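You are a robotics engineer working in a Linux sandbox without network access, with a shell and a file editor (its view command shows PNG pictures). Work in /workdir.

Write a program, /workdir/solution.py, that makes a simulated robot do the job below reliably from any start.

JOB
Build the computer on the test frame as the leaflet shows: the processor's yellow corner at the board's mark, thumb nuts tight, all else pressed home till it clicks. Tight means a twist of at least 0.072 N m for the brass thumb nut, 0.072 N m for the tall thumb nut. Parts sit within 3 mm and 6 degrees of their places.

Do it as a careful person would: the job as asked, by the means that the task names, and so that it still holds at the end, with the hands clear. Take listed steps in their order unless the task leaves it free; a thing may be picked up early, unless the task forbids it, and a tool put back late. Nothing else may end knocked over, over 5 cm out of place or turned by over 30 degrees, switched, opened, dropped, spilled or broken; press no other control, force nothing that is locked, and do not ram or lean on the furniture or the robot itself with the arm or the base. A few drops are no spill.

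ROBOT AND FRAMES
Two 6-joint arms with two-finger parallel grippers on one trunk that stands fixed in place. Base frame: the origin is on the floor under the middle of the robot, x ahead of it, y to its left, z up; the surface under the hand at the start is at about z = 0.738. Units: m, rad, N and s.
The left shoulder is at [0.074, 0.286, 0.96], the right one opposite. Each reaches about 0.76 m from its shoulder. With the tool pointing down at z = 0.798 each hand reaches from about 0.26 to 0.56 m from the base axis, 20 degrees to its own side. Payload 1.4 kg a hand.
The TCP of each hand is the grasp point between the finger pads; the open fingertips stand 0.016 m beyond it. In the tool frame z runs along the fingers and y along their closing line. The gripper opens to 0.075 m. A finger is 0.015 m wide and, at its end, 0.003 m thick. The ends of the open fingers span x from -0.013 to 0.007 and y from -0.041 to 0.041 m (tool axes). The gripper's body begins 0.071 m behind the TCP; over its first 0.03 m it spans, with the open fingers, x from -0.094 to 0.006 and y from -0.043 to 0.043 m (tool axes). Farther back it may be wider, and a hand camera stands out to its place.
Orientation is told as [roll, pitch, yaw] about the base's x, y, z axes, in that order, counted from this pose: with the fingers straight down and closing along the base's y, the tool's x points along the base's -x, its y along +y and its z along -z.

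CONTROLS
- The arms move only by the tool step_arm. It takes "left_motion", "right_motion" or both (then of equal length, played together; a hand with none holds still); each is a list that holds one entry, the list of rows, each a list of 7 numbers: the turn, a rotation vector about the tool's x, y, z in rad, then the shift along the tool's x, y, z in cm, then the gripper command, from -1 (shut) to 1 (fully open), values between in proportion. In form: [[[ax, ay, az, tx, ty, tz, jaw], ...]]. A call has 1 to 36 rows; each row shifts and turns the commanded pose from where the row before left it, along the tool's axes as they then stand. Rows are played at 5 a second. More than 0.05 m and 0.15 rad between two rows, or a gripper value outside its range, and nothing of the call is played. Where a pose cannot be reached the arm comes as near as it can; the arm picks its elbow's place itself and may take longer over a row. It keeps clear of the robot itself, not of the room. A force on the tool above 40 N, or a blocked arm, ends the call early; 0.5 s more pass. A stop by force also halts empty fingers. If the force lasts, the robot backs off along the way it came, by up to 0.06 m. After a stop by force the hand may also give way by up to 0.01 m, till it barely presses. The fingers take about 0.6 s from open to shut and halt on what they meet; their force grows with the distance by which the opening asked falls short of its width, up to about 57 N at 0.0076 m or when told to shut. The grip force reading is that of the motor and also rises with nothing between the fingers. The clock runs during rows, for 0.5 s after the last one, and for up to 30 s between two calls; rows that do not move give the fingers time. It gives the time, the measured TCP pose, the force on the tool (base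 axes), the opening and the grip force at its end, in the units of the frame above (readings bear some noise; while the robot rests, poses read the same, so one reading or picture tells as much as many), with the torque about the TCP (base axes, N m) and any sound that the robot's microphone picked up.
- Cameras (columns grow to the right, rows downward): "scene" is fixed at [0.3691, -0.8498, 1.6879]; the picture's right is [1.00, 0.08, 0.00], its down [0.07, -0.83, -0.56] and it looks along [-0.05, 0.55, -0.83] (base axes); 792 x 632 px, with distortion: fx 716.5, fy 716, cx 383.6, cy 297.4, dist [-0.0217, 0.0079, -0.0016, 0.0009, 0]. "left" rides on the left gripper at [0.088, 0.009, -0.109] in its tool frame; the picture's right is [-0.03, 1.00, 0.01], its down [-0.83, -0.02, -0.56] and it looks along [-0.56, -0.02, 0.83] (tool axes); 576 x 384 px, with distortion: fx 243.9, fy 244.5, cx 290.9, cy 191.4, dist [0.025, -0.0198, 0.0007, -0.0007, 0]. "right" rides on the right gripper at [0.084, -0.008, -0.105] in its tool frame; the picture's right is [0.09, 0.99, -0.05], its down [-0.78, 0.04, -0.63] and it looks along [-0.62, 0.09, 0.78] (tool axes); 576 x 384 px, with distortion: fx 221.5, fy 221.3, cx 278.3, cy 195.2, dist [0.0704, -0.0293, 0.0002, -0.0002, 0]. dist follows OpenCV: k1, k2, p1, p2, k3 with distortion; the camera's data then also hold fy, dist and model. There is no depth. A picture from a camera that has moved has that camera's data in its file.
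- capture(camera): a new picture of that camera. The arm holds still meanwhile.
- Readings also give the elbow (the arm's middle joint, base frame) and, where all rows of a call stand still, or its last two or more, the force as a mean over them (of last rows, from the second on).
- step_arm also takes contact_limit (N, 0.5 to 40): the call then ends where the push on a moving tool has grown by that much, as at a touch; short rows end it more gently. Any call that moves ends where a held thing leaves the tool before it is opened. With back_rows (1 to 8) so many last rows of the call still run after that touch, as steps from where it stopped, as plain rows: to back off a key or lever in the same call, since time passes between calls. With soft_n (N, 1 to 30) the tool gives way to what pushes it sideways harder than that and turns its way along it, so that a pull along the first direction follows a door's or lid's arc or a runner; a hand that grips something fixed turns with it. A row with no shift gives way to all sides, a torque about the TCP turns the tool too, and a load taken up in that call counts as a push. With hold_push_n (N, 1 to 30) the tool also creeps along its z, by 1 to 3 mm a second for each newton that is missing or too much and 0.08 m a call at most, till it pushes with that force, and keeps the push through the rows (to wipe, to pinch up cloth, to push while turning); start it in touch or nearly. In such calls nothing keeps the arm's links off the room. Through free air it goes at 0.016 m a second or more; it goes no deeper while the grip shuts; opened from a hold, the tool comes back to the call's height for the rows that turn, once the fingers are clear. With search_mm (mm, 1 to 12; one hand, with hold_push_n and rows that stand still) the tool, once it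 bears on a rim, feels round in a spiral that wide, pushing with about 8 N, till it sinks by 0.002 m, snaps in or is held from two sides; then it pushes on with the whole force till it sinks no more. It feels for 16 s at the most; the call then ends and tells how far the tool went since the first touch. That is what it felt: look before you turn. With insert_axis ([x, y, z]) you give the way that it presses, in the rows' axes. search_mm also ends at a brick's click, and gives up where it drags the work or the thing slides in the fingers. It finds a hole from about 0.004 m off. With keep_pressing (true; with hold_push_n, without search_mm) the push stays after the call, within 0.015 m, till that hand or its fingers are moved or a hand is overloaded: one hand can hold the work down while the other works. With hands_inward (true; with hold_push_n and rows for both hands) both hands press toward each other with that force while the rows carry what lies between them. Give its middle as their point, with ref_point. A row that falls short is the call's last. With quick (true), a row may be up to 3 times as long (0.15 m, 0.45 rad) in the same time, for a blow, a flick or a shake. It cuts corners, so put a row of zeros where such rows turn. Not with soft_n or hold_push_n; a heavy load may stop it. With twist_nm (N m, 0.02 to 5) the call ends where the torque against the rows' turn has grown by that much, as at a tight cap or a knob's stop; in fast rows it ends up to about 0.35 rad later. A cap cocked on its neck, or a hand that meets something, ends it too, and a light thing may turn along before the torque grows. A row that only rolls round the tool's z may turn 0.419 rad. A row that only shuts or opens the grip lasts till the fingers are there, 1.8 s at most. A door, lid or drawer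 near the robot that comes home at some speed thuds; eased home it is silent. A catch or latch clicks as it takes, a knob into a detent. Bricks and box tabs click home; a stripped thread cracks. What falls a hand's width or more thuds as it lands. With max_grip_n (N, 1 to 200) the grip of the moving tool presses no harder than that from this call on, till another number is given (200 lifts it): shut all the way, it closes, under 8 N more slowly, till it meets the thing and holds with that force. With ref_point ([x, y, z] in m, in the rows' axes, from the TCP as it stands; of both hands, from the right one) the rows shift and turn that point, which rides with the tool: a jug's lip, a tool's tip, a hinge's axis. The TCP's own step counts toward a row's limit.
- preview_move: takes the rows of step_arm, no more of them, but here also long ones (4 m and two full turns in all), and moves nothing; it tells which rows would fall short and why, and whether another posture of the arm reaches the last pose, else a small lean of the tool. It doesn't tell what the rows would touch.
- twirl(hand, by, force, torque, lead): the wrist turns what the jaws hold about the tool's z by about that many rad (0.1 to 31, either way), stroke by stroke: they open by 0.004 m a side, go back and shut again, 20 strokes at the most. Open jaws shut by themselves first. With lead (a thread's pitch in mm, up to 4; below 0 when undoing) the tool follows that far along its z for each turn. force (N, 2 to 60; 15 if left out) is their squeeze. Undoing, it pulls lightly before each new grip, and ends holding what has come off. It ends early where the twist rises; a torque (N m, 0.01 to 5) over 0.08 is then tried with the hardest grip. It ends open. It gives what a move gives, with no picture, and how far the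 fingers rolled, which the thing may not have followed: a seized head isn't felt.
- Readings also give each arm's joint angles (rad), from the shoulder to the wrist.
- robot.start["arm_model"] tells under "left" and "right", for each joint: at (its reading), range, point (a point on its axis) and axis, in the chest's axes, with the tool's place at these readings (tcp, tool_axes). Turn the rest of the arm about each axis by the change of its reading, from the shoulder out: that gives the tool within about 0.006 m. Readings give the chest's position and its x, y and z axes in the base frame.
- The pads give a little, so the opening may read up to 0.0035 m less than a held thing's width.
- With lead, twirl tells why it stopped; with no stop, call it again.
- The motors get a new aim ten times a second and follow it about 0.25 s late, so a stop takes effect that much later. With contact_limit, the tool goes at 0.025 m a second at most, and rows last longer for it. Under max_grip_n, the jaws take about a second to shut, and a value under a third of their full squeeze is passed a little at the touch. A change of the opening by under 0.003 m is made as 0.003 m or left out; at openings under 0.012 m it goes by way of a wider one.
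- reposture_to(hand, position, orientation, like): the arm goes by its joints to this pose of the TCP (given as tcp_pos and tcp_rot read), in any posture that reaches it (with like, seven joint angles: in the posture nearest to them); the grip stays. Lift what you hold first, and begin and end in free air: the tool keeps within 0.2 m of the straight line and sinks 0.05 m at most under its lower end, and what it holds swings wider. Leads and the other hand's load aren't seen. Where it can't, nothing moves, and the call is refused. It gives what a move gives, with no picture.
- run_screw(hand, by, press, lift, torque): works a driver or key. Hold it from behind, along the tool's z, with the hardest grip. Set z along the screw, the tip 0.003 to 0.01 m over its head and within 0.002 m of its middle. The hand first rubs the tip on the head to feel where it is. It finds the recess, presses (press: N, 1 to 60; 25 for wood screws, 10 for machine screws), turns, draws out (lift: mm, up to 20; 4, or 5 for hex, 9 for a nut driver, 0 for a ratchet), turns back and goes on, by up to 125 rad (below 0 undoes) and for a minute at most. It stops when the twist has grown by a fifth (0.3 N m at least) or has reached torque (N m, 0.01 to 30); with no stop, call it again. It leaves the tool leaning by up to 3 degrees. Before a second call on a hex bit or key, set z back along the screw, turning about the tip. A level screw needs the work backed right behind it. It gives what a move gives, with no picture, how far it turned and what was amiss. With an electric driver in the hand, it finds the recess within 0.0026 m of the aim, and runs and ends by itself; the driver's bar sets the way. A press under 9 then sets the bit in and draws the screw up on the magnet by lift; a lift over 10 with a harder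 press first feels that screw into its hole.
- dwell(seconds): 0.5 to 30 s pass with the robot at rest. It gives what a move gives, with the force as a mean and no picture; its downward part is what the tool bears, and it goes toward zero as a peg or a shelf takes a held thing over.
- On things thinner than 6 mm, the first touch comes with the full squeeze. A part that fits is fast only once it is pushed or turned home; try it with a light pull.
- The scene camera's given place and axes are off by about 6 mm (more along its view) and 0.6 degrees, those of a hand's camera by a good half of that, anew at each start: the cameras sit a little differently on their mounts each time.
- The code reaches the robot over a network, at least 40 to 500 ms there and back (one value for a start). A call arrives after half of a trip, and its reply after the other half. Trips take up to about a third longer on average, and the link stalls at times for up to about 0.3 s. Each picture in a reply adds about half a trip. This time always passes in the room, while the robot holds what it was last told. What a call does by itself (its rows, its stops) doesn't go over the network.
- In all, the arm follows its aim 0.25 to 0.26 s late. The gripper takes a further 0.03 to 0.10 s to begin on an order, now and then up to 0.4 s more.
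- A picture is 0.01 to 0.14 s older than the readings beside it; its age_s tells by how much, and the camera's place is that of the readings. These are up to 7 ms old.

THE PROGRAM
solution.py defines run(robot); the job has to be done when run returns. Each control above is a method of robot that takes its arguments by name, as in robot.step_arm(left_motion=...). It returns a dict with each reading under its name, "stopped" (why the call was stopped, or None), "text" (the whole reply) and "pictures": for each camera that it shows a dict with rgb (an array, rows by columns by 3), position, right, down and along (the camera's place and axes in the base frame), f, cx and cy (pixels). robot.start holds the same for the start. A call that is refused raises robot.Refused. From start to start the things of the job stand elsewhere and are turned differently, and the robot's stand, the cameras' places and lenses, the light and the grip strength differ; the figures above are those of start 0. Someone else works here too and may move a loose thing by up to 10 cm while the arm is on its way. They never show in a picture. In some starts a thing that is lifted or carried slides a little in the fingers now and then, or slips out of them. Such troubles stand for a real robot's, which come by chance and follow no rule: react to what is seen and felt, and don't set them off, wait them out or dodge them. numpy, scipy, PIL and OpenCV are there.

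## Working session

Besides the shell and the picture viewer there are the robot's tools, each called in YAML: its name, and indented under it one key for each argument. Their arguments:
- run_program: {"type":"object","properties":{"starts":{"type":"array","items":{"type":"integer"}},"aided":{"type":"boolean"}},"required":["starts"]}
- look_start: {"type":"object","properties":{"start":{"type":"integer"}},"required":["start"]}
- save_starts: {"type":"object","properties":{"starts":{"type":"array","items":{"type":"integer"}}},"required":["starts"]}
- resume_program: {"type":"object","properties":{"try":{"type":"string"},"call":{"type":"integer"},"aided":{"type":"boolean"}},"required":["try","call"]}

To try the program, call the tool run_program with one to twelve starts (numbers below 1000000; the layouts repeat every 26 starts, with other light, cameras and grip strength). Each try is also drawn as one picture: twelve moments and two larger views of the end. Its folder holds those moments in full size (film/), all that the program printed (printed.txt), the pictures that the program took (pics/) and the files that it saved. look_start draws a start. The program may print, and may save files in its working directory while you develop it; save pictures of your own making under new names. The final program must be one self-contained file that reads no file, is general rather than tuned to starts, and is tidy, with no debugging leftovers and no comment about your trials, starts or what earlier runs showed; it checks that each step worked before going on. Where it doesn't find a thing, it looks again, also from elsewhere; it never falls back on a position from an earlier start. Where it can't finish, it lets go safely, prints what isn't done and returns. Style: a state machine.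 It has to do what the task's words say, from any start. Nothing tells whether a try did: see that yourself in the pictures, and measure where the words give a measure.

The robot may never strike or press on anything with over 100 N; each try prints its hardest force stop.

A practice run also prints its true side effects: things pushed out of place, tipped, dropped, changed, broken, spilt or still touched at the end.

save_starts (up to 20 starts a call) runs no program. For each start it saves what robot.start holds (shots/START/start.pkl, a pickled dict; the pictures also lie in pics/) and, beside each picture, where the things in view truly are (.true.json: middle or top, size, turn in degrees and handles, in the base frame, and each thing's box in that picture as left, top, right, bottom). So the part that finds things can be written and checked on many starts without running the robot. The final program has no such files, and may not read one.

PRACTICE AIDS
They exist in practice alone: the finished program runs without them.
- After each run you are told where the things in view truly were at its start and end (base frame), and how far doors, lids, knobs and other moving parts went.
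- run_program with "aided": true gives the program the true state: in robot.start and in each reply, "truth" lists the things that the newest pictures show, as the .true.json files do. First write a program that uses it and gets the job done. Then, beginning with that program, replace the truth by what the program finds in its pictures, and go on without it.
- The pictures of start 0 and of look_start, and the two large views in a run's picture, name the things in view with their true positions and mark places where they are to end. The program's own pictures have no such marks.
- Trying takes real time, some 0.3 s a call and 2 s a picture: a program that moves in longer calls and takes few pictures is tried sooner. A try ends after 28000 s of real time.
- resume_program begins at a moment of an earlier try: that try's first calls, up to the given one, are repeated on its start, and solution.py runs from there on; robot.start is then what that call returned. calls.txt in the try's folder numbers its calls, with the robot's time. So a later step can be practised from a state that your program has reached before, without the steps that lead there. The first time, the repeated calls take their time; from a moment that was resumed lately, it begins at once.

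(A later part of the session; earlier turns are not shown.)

```bash
cd /workdir && cat src/l_handling*
```

```text
# ---------------------------------------------------------------------------------------------
# Taking, passing on and setting down
# ---------------------------------------------------------------------------------------------

class Moved(Setback):
    """A part lies otherwise than the plan assumed."""


def inspect(world, arm, *things):
    """Refine the poses of things from one new picture. Tells whether the last of them was seen."""
    view = world.look(arm)
    return [world.track(view, thing) for thing in things][-1]


def landmarks(world, point, but):
    """The larger things that lie near a point."""
    near = [thing for thing in world.known([but]) if thing.parent is world.table and thing.kind is not CARRIER
            and thing.shape.radius > 0.025 and norm(thing.middle - point) < 0.16 + thing.shape.radius]
    return sorted(near, key=lambda thing: norm(thing.middle - point) - thing.shape.radius)[:3]


def observe(world, point, distance, earlier=(), steepness=0.85):
    """Bring the camera of an empty hand to bear on a point, from another direction than the earlier ones."""
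    def preference(directions):
        return 4 * abs(directions[:, 2] + steepness) + sum(2 * np.exp(-norm(directions - old) ** 2 / 0.15) for old in earlier)

    options = [(cost, arm, T) for arm in world.arms if not world.held_by(arm)
               for T, cost in itertools.islice(vantage(world, arm, point, distance, preference), 1)]
    if not options:
        raise Setback("no place to look from")
    _, arm, T = min(options, key=lambda option: option[0])
    go(world, arm, T)
    return arm


def look_round(world, point, distance, count, earlier=()):
    """Pictures of a place from several new directions."""
    views = []
    for _ in range(count):
        directions = [unit(point - view.arm.camera().T[:3, 3]) for view in [*earlier, *views]]
        views.append(world.look(observe(world, point, distance, directions)))
        for thing in landmarks(world, point, None):
            world.track(views[-1], thing)
    return views


def level_roll(thing):
    """Give a round part that lies on its side axes of which one is level."""
    x, y, z = thing.T[2, :3]
    if len(thing.kind.turns) > 4 and abs(z) < 0.7 and not isinstance(thing.parent, Arm):
        thing.relabel(turn(2, np.arctan2(y, x)))


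def holding(arm, thing):
    return -4.5 * MM < arm.opening - thing.grasp.width * thing.world.size < 2.5 * MM


def close_on(world, arm, thing, grasp):
    """Shut the jaws, which square and centre the part between them."""
    arm.relax()
    arm.grip(0, thing.kind.squeeze)
    thing.grasp = grasp
    if not holding(arm, thing):
        arm.grip(0, thing.kind.squeeze)
    if not holding(arm, thing):
        raise Setback(f"the jaws stopped at {arm.opening / MM:.1f} mm on the {thing.kind.name}")
    closing = arm.T[:3, 1]
    along = unit(np.cross(closing, UP if thing.parent is not world.other(arm) else arm.T[:3, 2]))
    jaws = pose(np.c_[along, closing, np.cross(along, closing)], apply(arm.T, grasp.bite[None])[0])
    thing.attach(arm, covariance=thing.play(jaws, (1.5, 0.7 + thing.kind.wobble / 2, 3), (0.5, 2, 0.3)))
    square, thing.looks = thing.pose.placed() @ grasp.tool(world.size) @ shift(grasp.bite), 0
    world.belief.update(square.J[::2], -to_twist(square.T)[::2], np.diag(np.array([0.015, 0.015, 0.4 * MM]) ** -2))


def advance(world, arm, thing, aim, retreat):
    """Bring the open jaws round a part, looking on the way. retreat(T, distance) gives the line of approach."""
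    for distance in (0.02, 0):
        if arm.room(aim()) < 0.012:
            raise Moved(f"the {thing.kind.name} is out of this grasp's reach")
        arm.line(retreat(aim(), distance), 0.008)
        arm.settle(retreat(aim(), distance), 1.2, 2.5, 3)
        inspect(world, arm, thing)
    arm.settle(arm.unswung(aim(), thing.middle), 1, 0.7, 4)


def check_hold(world, arm, thing):
    if not holding(arm, thing) or inspect(world, arm, thing) is False:
        raise Setback(f"the {thing.kind.name} does not sit in the fingers as it should")


def take(world, thing, leg):
    """Pick a part up."""
    def aim():
        return thing.T @ leg.turned @ leg.grasp.tool(world.size) @ leg.misfit

    arm, planned = leg.arm, aim()
    arm.jaws = gape(world, leg.grasp, norm(to_twist(leg.misfit)[:3]))
    go(world, arm, backed_off(planned, 0.045))
    if inspect(world, arm, *landmarks(world, thing.middle, thing), thing) is False:
        raise Setback(f"the {thing.kind.name} is not where it was")
    level_roll(thing)
    change = to_twist(inverse(planned) @ aim())
    if norm(change[:3]) > 0.12 or norm(change[3:]) > 0.008:
        raise Moved(f"the {thing.kind.name} lies otherwise than was thought")
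    advance(world, arm, thing, aim, backed_off)
    tool = leg.grasp.tool(world.size)
    thing.relabel(leg.turned @ tool @ leg.misfit @ inverse(tool))
    close_on(world, arm, thing, leg.grasp)
    inspect(world, arm, thing)
    arm.line(lifted(arm, arm.T, arm.T[2, 3] + 0.03), 0.006)
    check_hold(world, arm, thing)
    trace('held', (apply(inverse(thing.pose.T), leg.grasp.bite[None])[0] - leg.grasp.point * world.size) @ thing.T[:3, :3].T * 1e3)  #DBG


def let_go(world, thing, support):
    """Open the jaws and draw the hand back."""
    arm = thing.parent
    arm.relax()
    thing.attach(support, covariance=thing.play(shift(thing.middle), 1.5, 1))
    arm.grip(gape(world, thing.grasp))
    arm.follow([*straight(arm.T, backed_off(arm.T, 0.012), 0.005), backed_off(arm.T, 0.024), backed_off(arm.T)])


def withdraw(world, arm):
    """After a mishap: note if a part has been dropped, and back off from all that is close."""
    thing = world.held_by(arm)
    arm.grip(arm.jaws, arm.squeeze)
    if thing and arm.opening < 0.5 * MM:
        thing.lose()
    if not world.held_by(arm) and not arm.jaws:
        arm.grip(arm.opening + 0.01)
    clutter, balls = Clutter.around(world, arm), load_balls(world, arm)
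    if clutter.gap(arm.T, balls) < 0.02:
        ways = np.array([arm.T, backed_off(arm.T), arm.T @ shift((0, 0, -0.05)), lifted(arm, arm.T, arm.T[2, 3] + 0.035)])
        ways = ways[3:] if world.held_by(arm) else ways
        arm.line(ways[np.argmax(clutter.gap(ways, balls, 0.05) - (arm.room(ways) < 0))], 0.008, free=False)
    if arm.stopped:
        arm.resync()


def discard(world, thing):
    """Lay a part on a free bit of table, however it sits in the fingers."""
    arm, spots = thing.parent, free_spots(world, thing)
    hands = (yaws(12)[:, None] @ turn(1, np.pi - np.array([0, 0.35, 0.7]))).reshape(-1, 4, 4)
    balls = load_balls(world, arm)
    lowest = (apply(hands, balls[:, :3])[..., 2] - balls[:, 3]).min(1)
    hands = (shift(spots)[:, None] @ shift(-np.outer(lowest + 0.008, UP)) @ hands).reshape(-1, 4, 4)
    hands = hands[np.minimum(arm.room(hands), arm.room(raised(hands, 0.04))) > 0.05]
    hands = hands[Clutter.around(world, but=[thing]).gap(raised(hands, 0.01), balls) > 0.008]
    if not len(hands):
        raise Setback(f"no room to lay the {thing.kind.name} down")
    hand = hands[norm(arm.angles(hands) - arm.q).argmin()]
    go(world, arm, raised(hand, 0.04))
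    arm.line(hand, 0.005, free=False)
    thing.lose()
    arm.grip(arm.opening + 0.015)
    arm.line(raised(hand, 0.04), 0.008)


def carry(world, thing, T):
    """Bring a held part to a pose."""
    arm, hand = thing.parent, T @ inverse(thing.pose.T)
    if arm.room(hand) < 0.008:
        raise Moved(f"the {thing.kind.name} cannot be brought there as it sits in the fingers")
    go(world, arm, hand)


def set_down(world, thing, station):
    arm = thing.parent
    carry(world, thing, raised(station, 0.022))
    inspect(world, arm, *landmarks(world, thing.middle, thing), thing)
    hand = station @ inverse(thing.pose.T)
    arm.line(raised(hand, 0.005), 0.008)
    arm.settle(raised(hand, 0.005), 1.5, 3, 2)
    arm.line(raised(hand, -0.001), 0.002, free=False)
    push(thing, station, 2.5)
    let_go(world, thing, world.table)
    if not inspect(world, arm, thing):
        raise Setback(f"the {thing.kind.name} did not stay where it was set down")


def hand_over(world, thing, leg):
    """Pass a part to the other hand."""
    def aim():
        return thing.T @ leg.taker.tool(world.size)

    def retreat(T, distance):
        return T @ shift((0, 0, -distance))

    giver, taker = leg.arm, world.other(leg.arm)
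    carry(world, thing, leg.meeting)
    check_hold(world, giver, thing)
    taker.jaws = gape(world, leg.taker) + 0.004
    travel(world, taker, retreat(aim(), ARMS_LENGTH))
    if not inspect(world, taker, thing):
        raise Setback(f"the {taker.hand} hand does not see the {thing.kind.name}")
    taker.line(retreat(aim(), 0.04))
    inspect(world, taker, thing)
    advance(world, taker, thing, aim, retreat)
    close_on(world, taker, thing, leg.taker)
    giver.grip(gape(world, leg.grasp) + 0.004)
    giver.follow([*straight(giver.T, retreat(giver.T, 0.02), 0.007), retreat(giver.T, 0.04), retreat(giver.T, ARMS_LENGTH)])
    check_hold(world, taker, thing)
    inspect(world, giver, thing)


# ---------------------------------------------------------------------------------------------
# Fitting, pressing and tightening
# ---------------------------------------------------------------------------------------------

PECKS = [np.array([np.cos(2.4 * k), np.sin(2.4 * k), 0]) * 0.45 * MM * max(k - 2, 0) ** 0.5 * bool(k % 5) for k in range(28)]


class Seat:
    """Where a part belongs, on another thing."""

    def __init__(self, world, kind, base, place):
        self.world, self.kind, self.base, self.place = world, kind, world.of_kind(base)[0], place
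        self.part, self.way, self.fast, self.done, self.setbacks = None, UPRIGHT, False, False, 0

    def placed(self):
        return self.base.placed() @ self.world.sized(self.place) @ self.way

    @property
    def T(self):
        return self.placed().T

    def marks(self):
        """The things by which the seat is located."""
        return [self.base] if self.base.kind in (FRAME, BOARD) else [*self.world.of_kind(BOARD), self.base]


def height_above(thing, T):
    return (inverse(T) @ thing.T)[2, 3]


def bear_down(arm, hand, point, force):
    """With the hand straight above or below a pose, push down at a point until it sinks no more."""
    for _ in range(5):
        height = arm.T[2, 3]
        arm.exert(raised(hand, height - hand[2, 3]), -force * UP, point)
        if arm.T[2, 3] > height - 0.4 * MM:
            return


def push(thing, T, force):
    bear_down(thing.parent, T @ inverse(thing.pose.T), T[:3, 3], force)


def peck(arm, hand, point):
    """Lift the hand a little, bring it down at a pose, and push lightly."""
    if arm.T[2, 3] < hand[2, 3] - 0.002:
        arm.line(raised(arm.T, hand[2, 3] + 0.003 - arm.T[2, 3]), 0.003, free=False)
    hand = arm.unswung(hand, point)
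    way = [*arm.nodded(arm.T, [max(hand[2, 3] + 0.004 - arm.T[2, 3], 0)]), *arm.nodded(hand, np.array([5, 5, 3, 1, -0.5, -2]) * MM)]
    arm.exert(way[-1], -1.5 * UP, point, way)
    bear_down(arm, hand, point, 4)


def overhang(thing):
    """How far the fingertips reach below a held part."""
    return -apply(inverse(thing.pose.T), np.array([(-6.5, 0, END), (6.5, 0, END)]) * MM)[:, 2].min()


def insert(world, thing, seat):
    """Guide a held part into its seat, feeling round for it if it lands on the rim, and press it home."""
    def aim(height, offset=0.0):
        return shift(offset + height * UP) @ seat.T @ inverse(thing.pose.T)

    def sight():
        view = world.look(arm)
        for one in [*seat.marks(), thing]:
            if world.track(view, one) is False and one is seat.marks()[0]:
                raise Setback(f"the {one.kind.name} does not show where it was")
        logged(world, arm, [*seat.marks(), thing])  #DBG
        if not holding(arm, thing) or arm.room(np.array([aim(0), aim(mouth + 0.003)])).min() < 0.008:
            raise Setback(f"the {thing.kind.name} has slid too far in the fingers")
        return (thing.T - seat.T)[:3, 3]

    arm, mouth, drift = thing.parent, thing.kind.mouth * world.size, np.zeros(3)
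    carry(world, thing, raised(seat.T, mouth + 0.016))
    sight()
    arm.line(aim(mouth + 0.005 + 0.02 * thing.shape.radius), 0.002)
    sight()
    for count, spot in enumerate(PECKS):
        peck(arm, aim(mouth, spot + drift), seat.T[:3, 3])
        miss = sight()
        trace('peck', *spot[:2] * 1e3, to_twist(inverse(seat.T) @ thing.T) * 1e3)  #DBG
        likely = miss[2] < mouth - 1.2 * MM or (count % 3 == 2 and norm(miss[:2]) < 0.8 * MM)
        if thing.kind.clicks and likely and norm(miss[:2]) < 2.5 * MM:
            arm.grip(0)
            press(arm, arm.T, seat.T[:3, 3])
            miss = sight()
        if clicked(arm) or (miss[2] < max(mouth - 2.5 * MM, 1.3 * MM) and norm(miss[:2]) < 2.5 * MM):
            return
        if miss[2] < overhang(thing) + 1 * MM and norm(miss[:2]) < 0.7 * MM:
            return
        drift = np.clip(drift + 0.4 * (spot - miss) * (1, 1, 0), -2 * MM, 2 * MM)
    raise Setback(f"the {thing.kind.name} does not go into its seat")


def clicked(arm):
    return "snap" in arm.heard or "click" in arm.heard


def press(arm, hand, point):
    """With the hand about a pose, press down on a point, harder and harder. Tells whether it clicked."""
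    start = arm.T[2, 3]
    for force in (9, 15, 20, 24, 27, 30, 33):
        if clicked(arm) or norm(arm.reply[arm.hand + "_force"]) > 35 or arm.T[2, 3] < min(start, hand[2, 3]) - 0.005:
            break
        bear_down(arm, hand, point, force)
        trace('press', force, (arm.T - hand)[:3, 3] * 1e3, arm.reply[arm.hand + "_force"])  #DBG
    bear_down(arm, hand, point, 2)
    return clicked(arm)


def press_with_fingertips(world, thing):
    """Press on the middle of a part that stands in the mouth of its seat. Tells whether it clicked."""
    def aim():
        return thing.T @ ways[a, g] @ thing.kind.presses[g].tool(world.size)

    costs, ways = Grips(world, thing, thing.kind.presses).at(thing.T)
    if not np.isfinite(costs.min()):
        raise Setback(f"no fingertip reaches the top of the {thing.kind.name}")
    a, g = np.unravel_index(costs.argmin(), costs.shape)
    arm = world.arms[a]
    arm.jaws, arm.heard = 0.001, ""
    go(world, arm, raised(aim(), 0.022))
    inspect(world, arm, *landmarks(world, thing.middle, thing), thing)
    arm.line(raised(aim(), 0.003), 0.006)
    arm.settle(raised(aim(), 0.003), 0.7, 1.5)
    arm.line(raised(aim(), -0.002), 0.0015, free=False)
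    home = press(arm, aim(), apply(aim(), thing.kind.presses[g].bite[None])[0])
    arm.line(raised(aim(), 0.022), 0.008)
    return home


def sits(world, thing, seat, arm, slack):
    """Whether a part is seen at its seat, or up to some height above it: from where a hand is, or else from elsewhere."""
    directions = []
    for attempt in range(3):
        arm = observe(world, thing.middle, 0.16, directions, 0.7) if attempt else arm
        directions.append(unit(thing.middle - arm.camera().T[:3, 3]))
        seen = inspect(world, arm, *seat.marks(), thing)
        miss = to_twist(inverse(seat.T) @ thing.T)
        trace('sits', miss * 1e3)  #DBG
        tilt = norm(miss[:2]) if thing.kind in NUTS else norm(miss[:3])
        if seen and norm(miss[3:5]) < 1.8 * MM and miss[5] < slack + 1.1 * MM and tilt < 0.02 + 0.8 * MM / thing.shape.radius:
            return True
    return False


def stroke_for(world, nut, seat):
    """The arm and grasp that can turn a nut farthest at a time, and the angles that the stroke goes through."""
    grips, angles = Grips(world, nut), np.arange(360, -360, -10) * DEG
    hands = (raised(seat.T, 0.001) @ turn(2, angles[:36]))[:, None] @ grips.tools
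    costs = np.tile(grips.by_clearance(hands, grips.by_reach(hands), grips.clutter), (2, 1, 1))
    best, best_merit = None, 0
    for a, g in np.argwhere(np.isfinite(costs).sum(0) > 6):
        arm, grasp = world.arms[a], grips.grasps[g]
        jumps = abs(np.diff(arm.angles(np.tile(hands[:, g], (2, 1, 1))), axis=0, prepend=0)).max(1)
        good = (costs[:, a, g] < grasp.cost + grasp.lean ** 2 + 1.4) & (jumps < 0.35)
        for run in np.split(np.arange(72), np.flatnonzero(~good)):
            run = run[1:][:21]
            merit = (len(run) - 2) / (1 + costs[run, a, g].mean()) if len(run) > 2 else 0
            if merit > best_merit:
                best, best_merit = (arm, grasp, angles[run]), merit
    return best


def tighten(world, nut, seat, arm, grasp, angles):
    """Run a nut down its stud, stroke by stroke, until the pads slip on it."""
    def hand(angle, lower=0.0):
        return raised(seat.T, height - lower) @ turn(2, angle) @ grasp.tool(world.size)

    height = np.clip(height_above(nut, seat.T), 0, 4 * MM)
    arm.jaws = gape(world, grasp)
    go(world, arm, backed_off(hand(angles[0])))
    inspect(world, arm, *seat.marks(), nut)
    advance(world, arm, seat.base, lambda: hand(angles[0]), backed_off)
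    turned = 0
    while turned < 7.5 * 2 * np.pi:
        arm.grip(0, SQ[0])
        shut = arm.opening
        arm.follow(hand(np.linspace(angles[0], angles[-1], len(angles) * 3 // 4 + 1)[1:], 0.002), free=False, quick=True)
        turned += angles[0] - angles[-1]
        rate = (arm.angles(hand(angles[-1])) - arm.angles(hand(angles[-1] + 0.05))) / 0.05
        lag = (joints_for(arm.hand, arm.command)[0] - arm.q - arm.bias) * STIFFNESS
        trace('stroke %.2f' % (turned / 2 / np.pi), 'op', shut * 1e3, (arm.opening - shut) * 1e3, 'tq %.3f' % (lag @ rate), 'j6 %.3f' % (lag * rate)[5], '%.2f' % arm.reply[arm.hand + '_ft_torque'][2])  #DBG
        arm.grip(gape(world, grasp))
        height = max(height - (angles[0] - angles[-1]) / (2 * np.pi) * 0.5 * MM, 0)
        arm.follow(hand(np.linspace(angles[-1], angles[0], len(angles) * 3 // 4 + 1)), quick=True)
    arm.line(backed_off(arm.T), 0.008)
    inspect(world, arm, *seat.marks(), nut)
```

```bash
cd /workdir && cat src/m_machine* src/i_motion*
```

```text
# ---------------------------------------------------------------------------------------------
# The job, as a state machine
# ---------------------------------------------------------------------------------------------

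# The leaflet's steps: the part, what it goes on, and where (mm at full size).
STEPS = [(BOARD, FRAME, (0, 0, 25.2)),
         *[(BRASS_NUT, BOARD, (x, y, 1.6)) for x, y in STUDS],
         (PROCESSOR, BOARD, (-5, 12, 4.5)),
         (STORAGE, BOARD, (68.5, 16, 1.8)),
         (SINK, BOARD, (-5, 12, 8.9)),
         *[(TALL_NUT, BOARD, (x, y, 15.4)) for x, y in POSTS],
         (FAN, SINK, (0, 0, 30.3)),
         (GUARD, FAN, (0, 0, 8.6)),
         (MEMORY, BOARD, (0, -36, 2.6)),
         (MEMORY, BOARD, (0, -60, 2.6)),
         (STICK, BOARD, (0, -78, 2.5)),
         (CARD, BOARD, (-73, 2, 1.8))]

# Hand poses for the first look round: bearing outward from the shoulder, distance, lean, side tilt and roll.
SURVEY = [(55, 0.24, -10, 0, 0), (38, 0.40, 8, 0, -20), (20, 0.28, -8, 0, -100), (15, 0.32, -8, -12, -30), (10, 0.40, 12, 10, 20),
          (-20, 0.28, -8, 0, 100), (-20, 0.25, -10, 12, 25), (-15, 0.40, 10, -10, -20), (-42, 0.40, 8, 0, 15), (-45, 0.33, -5, 0, 0)]
PATIENCE = 10


def look_over_table(world):
    views = []
    for arm in world.arms:
        park(world, world.other(arm))
        arm.jaws, outward = 0.06, np.sign(SHOULDER[arm.hand][1])
        for bearing, distance, lean, side, roll in SURVEY:
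            travel(world, arm, shift(SHOULDER[arm.hand]) @ turn(2, outward * bearing * DEG) @ shift((distance, 0, -0.01))
                   @ turn(1, -lean * DEG) @ turn(0, side * DEG) @ turn(2, roll * DEG) @ DOWN)
            views.append(world.look(arm))
    return views


class State(enum.Enum):
    SURVEY = "survey"
    CHOOSE = "choose"
    FIND = "find"
    PLAN = "plan"
    TAKE = "take"
    SET_DOWN = "set_down"
    HAND_OVER = "hand_over"
    INSERT = "insert"
    PRESS = "press"
    TIGHTEN = "tighten"
    CHECK = "check"
    RECOVER = "recover"
    FINISH = "finish"
    DONE = "done"


class Builder:
    """Each state is a method that does its work and returns the next state."""

    def __init__(self, robot):
        self.world = World(robot, KIT)
        self.seats = [Seat(self.world, *step) for step in STEPS]
        self.seat, self.thing, self.leg, self.arm = self.seats[0], None, None, None

    def step(self, state):
        if self.seat and self.seat.setbacks > PATIENCE:
            state = State.FINISH
        try:
            return getattr(self, state.value)()
        except Setback as setback:
            print(f"{state.value}: {setback}")
            self.seat.setbacks += 0.3 if isinstance(setback, Moved) else 1
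            if state in (State.TAKE, State.INSERT, State.HAND_OVER) and not isinstance(setback, Moved):
                self.thing.failures[self.leg.arm.hand, self.leg.grasp] += 1
            return State.PLAN if isinstance(setback, Moved) else State.RECOVER

    def survey(self):
        """Look over the whole table for all that is missing."""
        world, again = self.world, self.world.chart is not None
        views = look_over_table(world)
        for view in views:
            world.see_fingers(view)
        discover(world, views, world.things[:7], again)
        discover(world, views, world.of_kind(TRAY))
        world.chart = Chart(world, views)
        close = [view for tray in world.of_kind(TRAY) if tray.parent and not again for view in look_round(world, tray.middle, 0.19, 3)]
        for kinds in ([MEMORY], [STICK]):
            discover(world, close or views, world.of_kind(*kinds), again)
        for kinds in ([PROCESSOR], [BRASS_NUT, TALL_NUT]):
            discover(world, views, world.of_kind(*kinds), again)
        world.chart = Chart(world, views + close)
        return State.CHOOSE

    def choose(self):
        """Take up the next step, with the nearest part that is free for it."""
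        self.seat = seat = next((seat for seat in self.seats if not seat.done), None)
        if not seat:
            return State.FINISH
        free = [thing for thing in self.world.of_kind(seat.kind) if all(other.part is not thing for other in self.seats)]
        if not seat.base.found:
            self.thing = seat.marks()[0]
            return State.FIND
        if seat.part:
            self.thing = seat.part
            return State.CHECK
        self.thing = min(free, key=lambda thing: (not thing.found, not isinstance(thing.parent, Arm), thing.hint is None and not thing.found,
                                                  thing.found and norm(thing.middle - seat.T[:3, 3])))
        if self.thing.parent is self.world.table and seat.kind in NUTS:
            self.thing.lose()
        return State.PLAN if self.thing.found else State.FIND

    def find(self):
        """Look closely round the place where a part was last seen."""
        world, thing, views = self.world, self.thing, []
        for distance in (0.16, 0.23) if thing.hint is not None else ():
            place = np.r_[apply(thing.hint, thing.shape.middle[None])[0, :2], world.level + 0.015]
            views += look_round(world, place, distance + thing.shape.radius, 2, views)
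            discover(world, views, [thing], strayed=True)
            if thing.found:
                return State.PLAN if thing.kind is self.seat.kind else State.CHOOSE
        self.seat.setbacks += 3
        return State.SURVEY

    def plan(self):
        level_roll(self.thing)
        self.seat.way = UPRIGHT
        self.leg = Route(self.world, self.thing, self.seat.T).first_leg()
        if not self.leg:
            return State.FINISH
        return self.onward() if self.thing.parent is self.leg.arm else State.TAKE

    def onward(self):
        if self.leg.station is not None:
            return State.SET_DOWN
        return State.HAND_OVER if self.leg.taker else State.INSERT

    def take(self):
        take(self.world, self.thing, self.leg)
        return self.onward()

    def set_down(self):
        set_down(self.world, self.thing, self.leg.station)
        return State.PLAN

    def hand_over(self):
        hand_over(self.world, self.thing, self.leg)
        return State.PLAN

    def insert(self):
        world, thing, seat, arm = self.world, self.thing, self.seat, self.leg.arm
        seat.way, arm.heard, self.arm = self.leg.way, "", arm
        insert(world, thing, seat)
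        seat.part, seat.fast = thing, clicked(arm) if thing.kind.clicks else thing.kind not in NUTS
        let_go(world, thing, seat.base)
        return State.CHECK

    def check(self):
        """See that the part is on its seat, and go on to make it fast if it is not yet."""
        world, thing, seat = self.world, self.thing, self.seat
        if not sits(world, thing, seat, self.arm, 0 if seat.fast else 0.6 * thing.kind.mouth):
            if not (seat.fast and thing.kind.clicks and norm((thing.T - seat.T)[:3, 3]) < 4 * MM):
                seat.part = None
                raise Setback(f"the {thing.kind.name} does not sit on its seat")
        if not seat.fast:
            return State.TIGHTEN if thing.kind in NUTS else State.PRESS
        thing.attach(seat.base, seat.placed(), spread((0.05, 0.05, 0.4), (0.6, 0.6, 0.3) if thing.kind in (BOARD, SINK) else 0.25))
        if thing.kind is BOARD:
            thing.attach(world.table)
            seat.base.attach(thing)
        seat.done = thing.seated = True
        return State.CHOOSE

    def press(self):
        self.seat.fast = press_with_fingertips(self.world, self.thing)
        self.seat.setbacks += 2
        return State.CHECK

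    def tighten(self):
        stroke = stroke_for(self.world, self.thing, self.seat)
        trace('stroke', stroke[0].hand, stroke[1].lean / DEG, np.ptp(stroke[2]) / DEG)  #DBG
        self.arm = stroke[0]
        tighten(self.world, self.thing, self.seat, *stroke)
        self.seat.fast = True
        return State.CHECK

    def recover(self):
        """Get the hands clear, and see what has become of the work and of the part."""
        world, thing, work = self.world, self.thing, self.seat.marks()[0]
        for arm in sorted(world.arms, key=lambda arm: bool(world.held_by(arm))):
            withdraw(world, arm)
        if not thing:
            return State.SURVEY
        if work.found and inspect(world, observe(world, work.middle, 0.26), work) is False:
            work.lose()
        if isinstance(thing.parent, Arm):
            thing.pose.loosen(thing.freedom())
            if not holding(thing.parent, thing) or not inspect(world, thing.parent, thing):
                discard(world, thing)
        elif thing.found and thing.kind is self.seat.kind and thing is not self.seat.part:
            thing.lose()
            return State.FIND if work.found else State.CHOOSE
        return State.CHOOSE

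    def finish(self):
        return State.DONE


def run(robot):
    builder, state = Builder(robot), State.SURVEY
    while state is not State.DONE:
        state = builder.step(state)


# ---------------------------------------------------------------------------------------------
# Keeping clear of things, travelling, and choosing from where to look
# ---------------------------------------------------------------------------------------------

CHEST_BEAM = np.array([[-0.1, -0.45, 0.79], [0.17, 0.45, 0.85]])
FINGER_ROWS = [(14.7, -5.8, 5.3, 1.3, 1.3), (11, -7.5, 5.3, 1.5, 1.5), (5, -10.6, 5.2, 1.9, 1.9), (-1, -15.3, 5, 2.4, 2.4),
               (-8, -20.6, 4.4, 3.3, 3), (-16, -28.5, 3.8, 4.6, 3.8), (-26, -41, 2, 7.8, 5.7), (-39, -57, 0, 12, 8)]
HAND_BLOCKS = np.array([[[-50, -42, -43], [8, 42, 16]], [[-98, -48, -210], [8, 48, -43]], [[8, -25, -140], [110, 25, -92]]]) * MM


def hand_balls(arm, opening):
    """Middles and radii of balls that cover a hand, in the tool's axes."""
    balls = [(x, side * (opening / MM / 2 + y), z, radius) for z, x0, x1, y, radius in FINGER_ROWS
             for x in np.linspace(x0, x1, 5) for side in (-1, 1)]
    balls += [(x, y, z, 15) for x in (-84, -58, -33, -8) for y in (-32, 0, 32) for z in (-60, -88) if y or z < -70]
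    balls += [(-44, 0, z, 40) for z in (-120, -155, -190)]
    camera = arm.mount.T[:3, 3] / MM + (6, 0, -8)
    balls += [(*camera, 20), (*(camera - (30, 0, 5)), 12), (*(camera - (60, 0, 10)), 12)]
    return np.array(balls) * MM


def part_balls(shape):
    """Points all over the underside and the top of a part's bounding box."""
    counts = np.ceil((shape.high - shape.low) / 0.02).astype(int) + 1
    axes = [np.linspace(*span) for span in zip(shape.low, shape.high, counts)]
    return np.array([(*point, 0) for point in itertools.product(*axes)])


class Clutter:
    """The table, what else its chart shows, and sets of blocks, each set with its pose."""

    def __init__(self, level, groups, chart=None):
        self.level, self.groups, self.chart = level, groups, chart

    @classmethod
    def around(cls, world, arm=None, but=()):
        """All that is in the way of an arm; given none, the other hand is left out."""
        groups = [(np.eye(4), CHEST_BEAM[None])]
        groups += [(thing.T, thing.shape.blocks) for thing in world.known(but) if thing.parent is not arm]
        if arm:
            other = world.other(arm)
            forearm = other.footing().T @ link_poses(other.hand, other.q)[2]
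            groups += [(other.T, HAND_BLOCKS + [[-0.02], [0.02]]), (forearm, np.array([[[-0.07, -0.08, -0.05], [0.32, 0.08, 0.13]]]))]
        return cls(world.level, groups, world.chart)

    def gap(self, poses, balls, enough=0.03):
        """For each pose, the least distance of balls that ride on it from the clutter."""
        middles = apply(poses, balls[:, :3])
        radii = np.broadcast_to(balls[:, 3], middles.shape[:-1])
        gaps = np.minimum(middles[..., 2] - self.level - radii, enough)
        if self.chart:
            gaps = np.minimum(gaps, self.chart.to_strange[self.chart.cells(middles)] - radii)
        for T, blocks in self.groups:
            local = (middles - T[:3, 3]) @ T[:3, :3]
            near = np.maximum(blocks[:, 0].min(0) - local, local - blocks[:, 1].max(0)).max(-1) - radii < gaps
            points, least = local[near], np.inf
            for low, high in blocks if len(points) else ():
                outside = np.maximum(low - points, points - high)
                least = np.minimum(least, norm(np.maximum(outside, 0)) + np.minimum(outside.max(-1), 0))
            gaps[near] = np.minimum(gaps[near], least - radii[near])
        return gaps.min(-1)


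def load_balls(world, arm):
    balls, held = hand_balls(arm, arm.opening), world.held_by(arm)
    if held:
        points = part_balls(held.shape)
        balls = np.vstack([balls, np.c_[apply(held.pose.T, points[:, :3]), points[:, 3]]])
    return balls


def inward(arm, T):
    return unit((SHOULDER[arm.hand] - T[..., :3, 3]) * (1, 1, 0))


def lifted(arm, T, height):
    """T raised to a height, and drawn toward the shoulder as far as the arm's reach makes necessary."""
    rise = max(height - T[2, 3], 0)
    for share, back in itertools.product((1, 0.6, 0.3), (0, 0.02, 0.04, 0.07, -0.03)):
        above = shift(share * rise * UP + back * inward(arm, T)) @ T
        if abs(back) <= 0.6 * share * rise and arm.room(above) > 0.015:
            return above
    return arm.nearest(raised(T, rise))


def travel(world, arm, goal):
    """Take the hand to a pose by the lowest way that is clear."""
    clutter, balls, start = Clutter.around(world, arm), load_balls(world, arm), arm.T
    ends = clutter.gap(np.array([start, goal]), balls)
    best, best_gap, bulge = None, -np.inf, np.clip(2 - abs(np.linspace(-2, 2, 25)), 0, 1)[:, None]
    for tuck, height in itertools.product((0, 0.07, 0.14), world.level + np.array([0, 0.1, 0.14, 0.19, 0.25, 0.32])):
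        up, over = lifted(arm, start, height), lifted(arm, goal, height)
        across = arm.pose_at(np.linspace(arm.angles(up), arm.angles(over), 25))
        across = arm.nearest(shift(tuck * bulge * inward(arm, across)) @ across)
        length = norm(np.diff(apply(across, balls[:, :3]), axis=0)).sum(0).max()
        spare = clutter.gap(across, balls).min() - min(0.025, ends.min() - 0.004 + 0.1 * length)
        if spare > best_gap:
            best, best_gap = [up, *across[3:-1:3], over] if tuck else [up, over], spare
        if spare >= 0:
            break
    if best_gap < -0.022:
        raise Setback(f"no clear way for the {arm.hand} hand")
    *way, over = best
    eased = arm.pose_at(arm.angles(over) + np.clip(arm.angles(way[-1]) - arm.angles(over), -0.03, 0.03))
    arm.follow([*straight(start, way[0], 0.025), *way, eased, *straight(over, goal, 0.025), goal])


def park(world, arm):
    """Take a hand out of the way, to its own side."""
    outward = np.sign(SHOULDER[arm.hand][1])
    rest = shift(SHOULDER[arm.hand]) @ turn(2, outward) @ shift((0.22, 0, 0.03)) @ DOWN
    if norm(arm.T[:3, 3] - rest[:3, 3]) > 0.03:
        travel(world, arm, rest)


def make_way(world, arm, goal):
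    """Park the other hand if it is anywhere near this one's way to a pose."""
    other = world.other(arm)
    way = arm.pose_at(np.linspace(arm.angles(arm.T), arm.angles(goal), 8))[:, :2, 3]
    reaching = np.linspace(SHOULDER[other.hand], other.T[:3, 3], 8)[:, :2]
    if norm(way[:, None] - reaching).min() < 0.27:
        park(world, other)


def go(world, arm, goal):
    make_way(world, arm, goal)
    travel(world, arm, goal)


def vantage(world, arm, point, distance, preference):
    """The best pose from which a hand's camera has a point in clear view, and its cost.

    preference gives the cost of each direction of view."""
    leans = turn(1, -np.arange(-30, 61, 15) * DEG)[:, None] @ turn(0, np.array([0, -0.4, 0.4]))
    hands = (yaws(24)[:, None] @ leans.reshape(-1, 4, 4) @ DOWN).reshape(-1, 4, 4)
    cameras = hands @ arm.mount.T
    directions = cameras[:, :3, :3] @ unit(np.array([0, -0.33, 1]))
    stretches = np.array([1, 1.2, 1.45, 1.75, 2.1])[:, None]
    poses = shift(point - cameras[:, :3, 3] - distance * stretches[..., None] * directions) @ hands
    way = abs(arm.angles(poses) - arm.q) @ np.array([0.3, 0.1, 0.1, 0.1, 0.3, 0.1])
    costs = np.where(arm.room(poses) > 0.1, preference(directions) + 2 * (stretches - 1) + way, np.inf).ravel()
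    poses, order = poses.reshape(-1, 4, 4), np.argsort(costs)[:np.isfinite(costs).sum()]
    clutter, balls = Clutter.around(world), load_balls(world, arm)
    for batch in np.array_split(order, len(order) // 50 + 1):
        for k in batch[clutter.gap(poses[batch], balls) > 0.022]:
            yield poses[k], costs[k]
```

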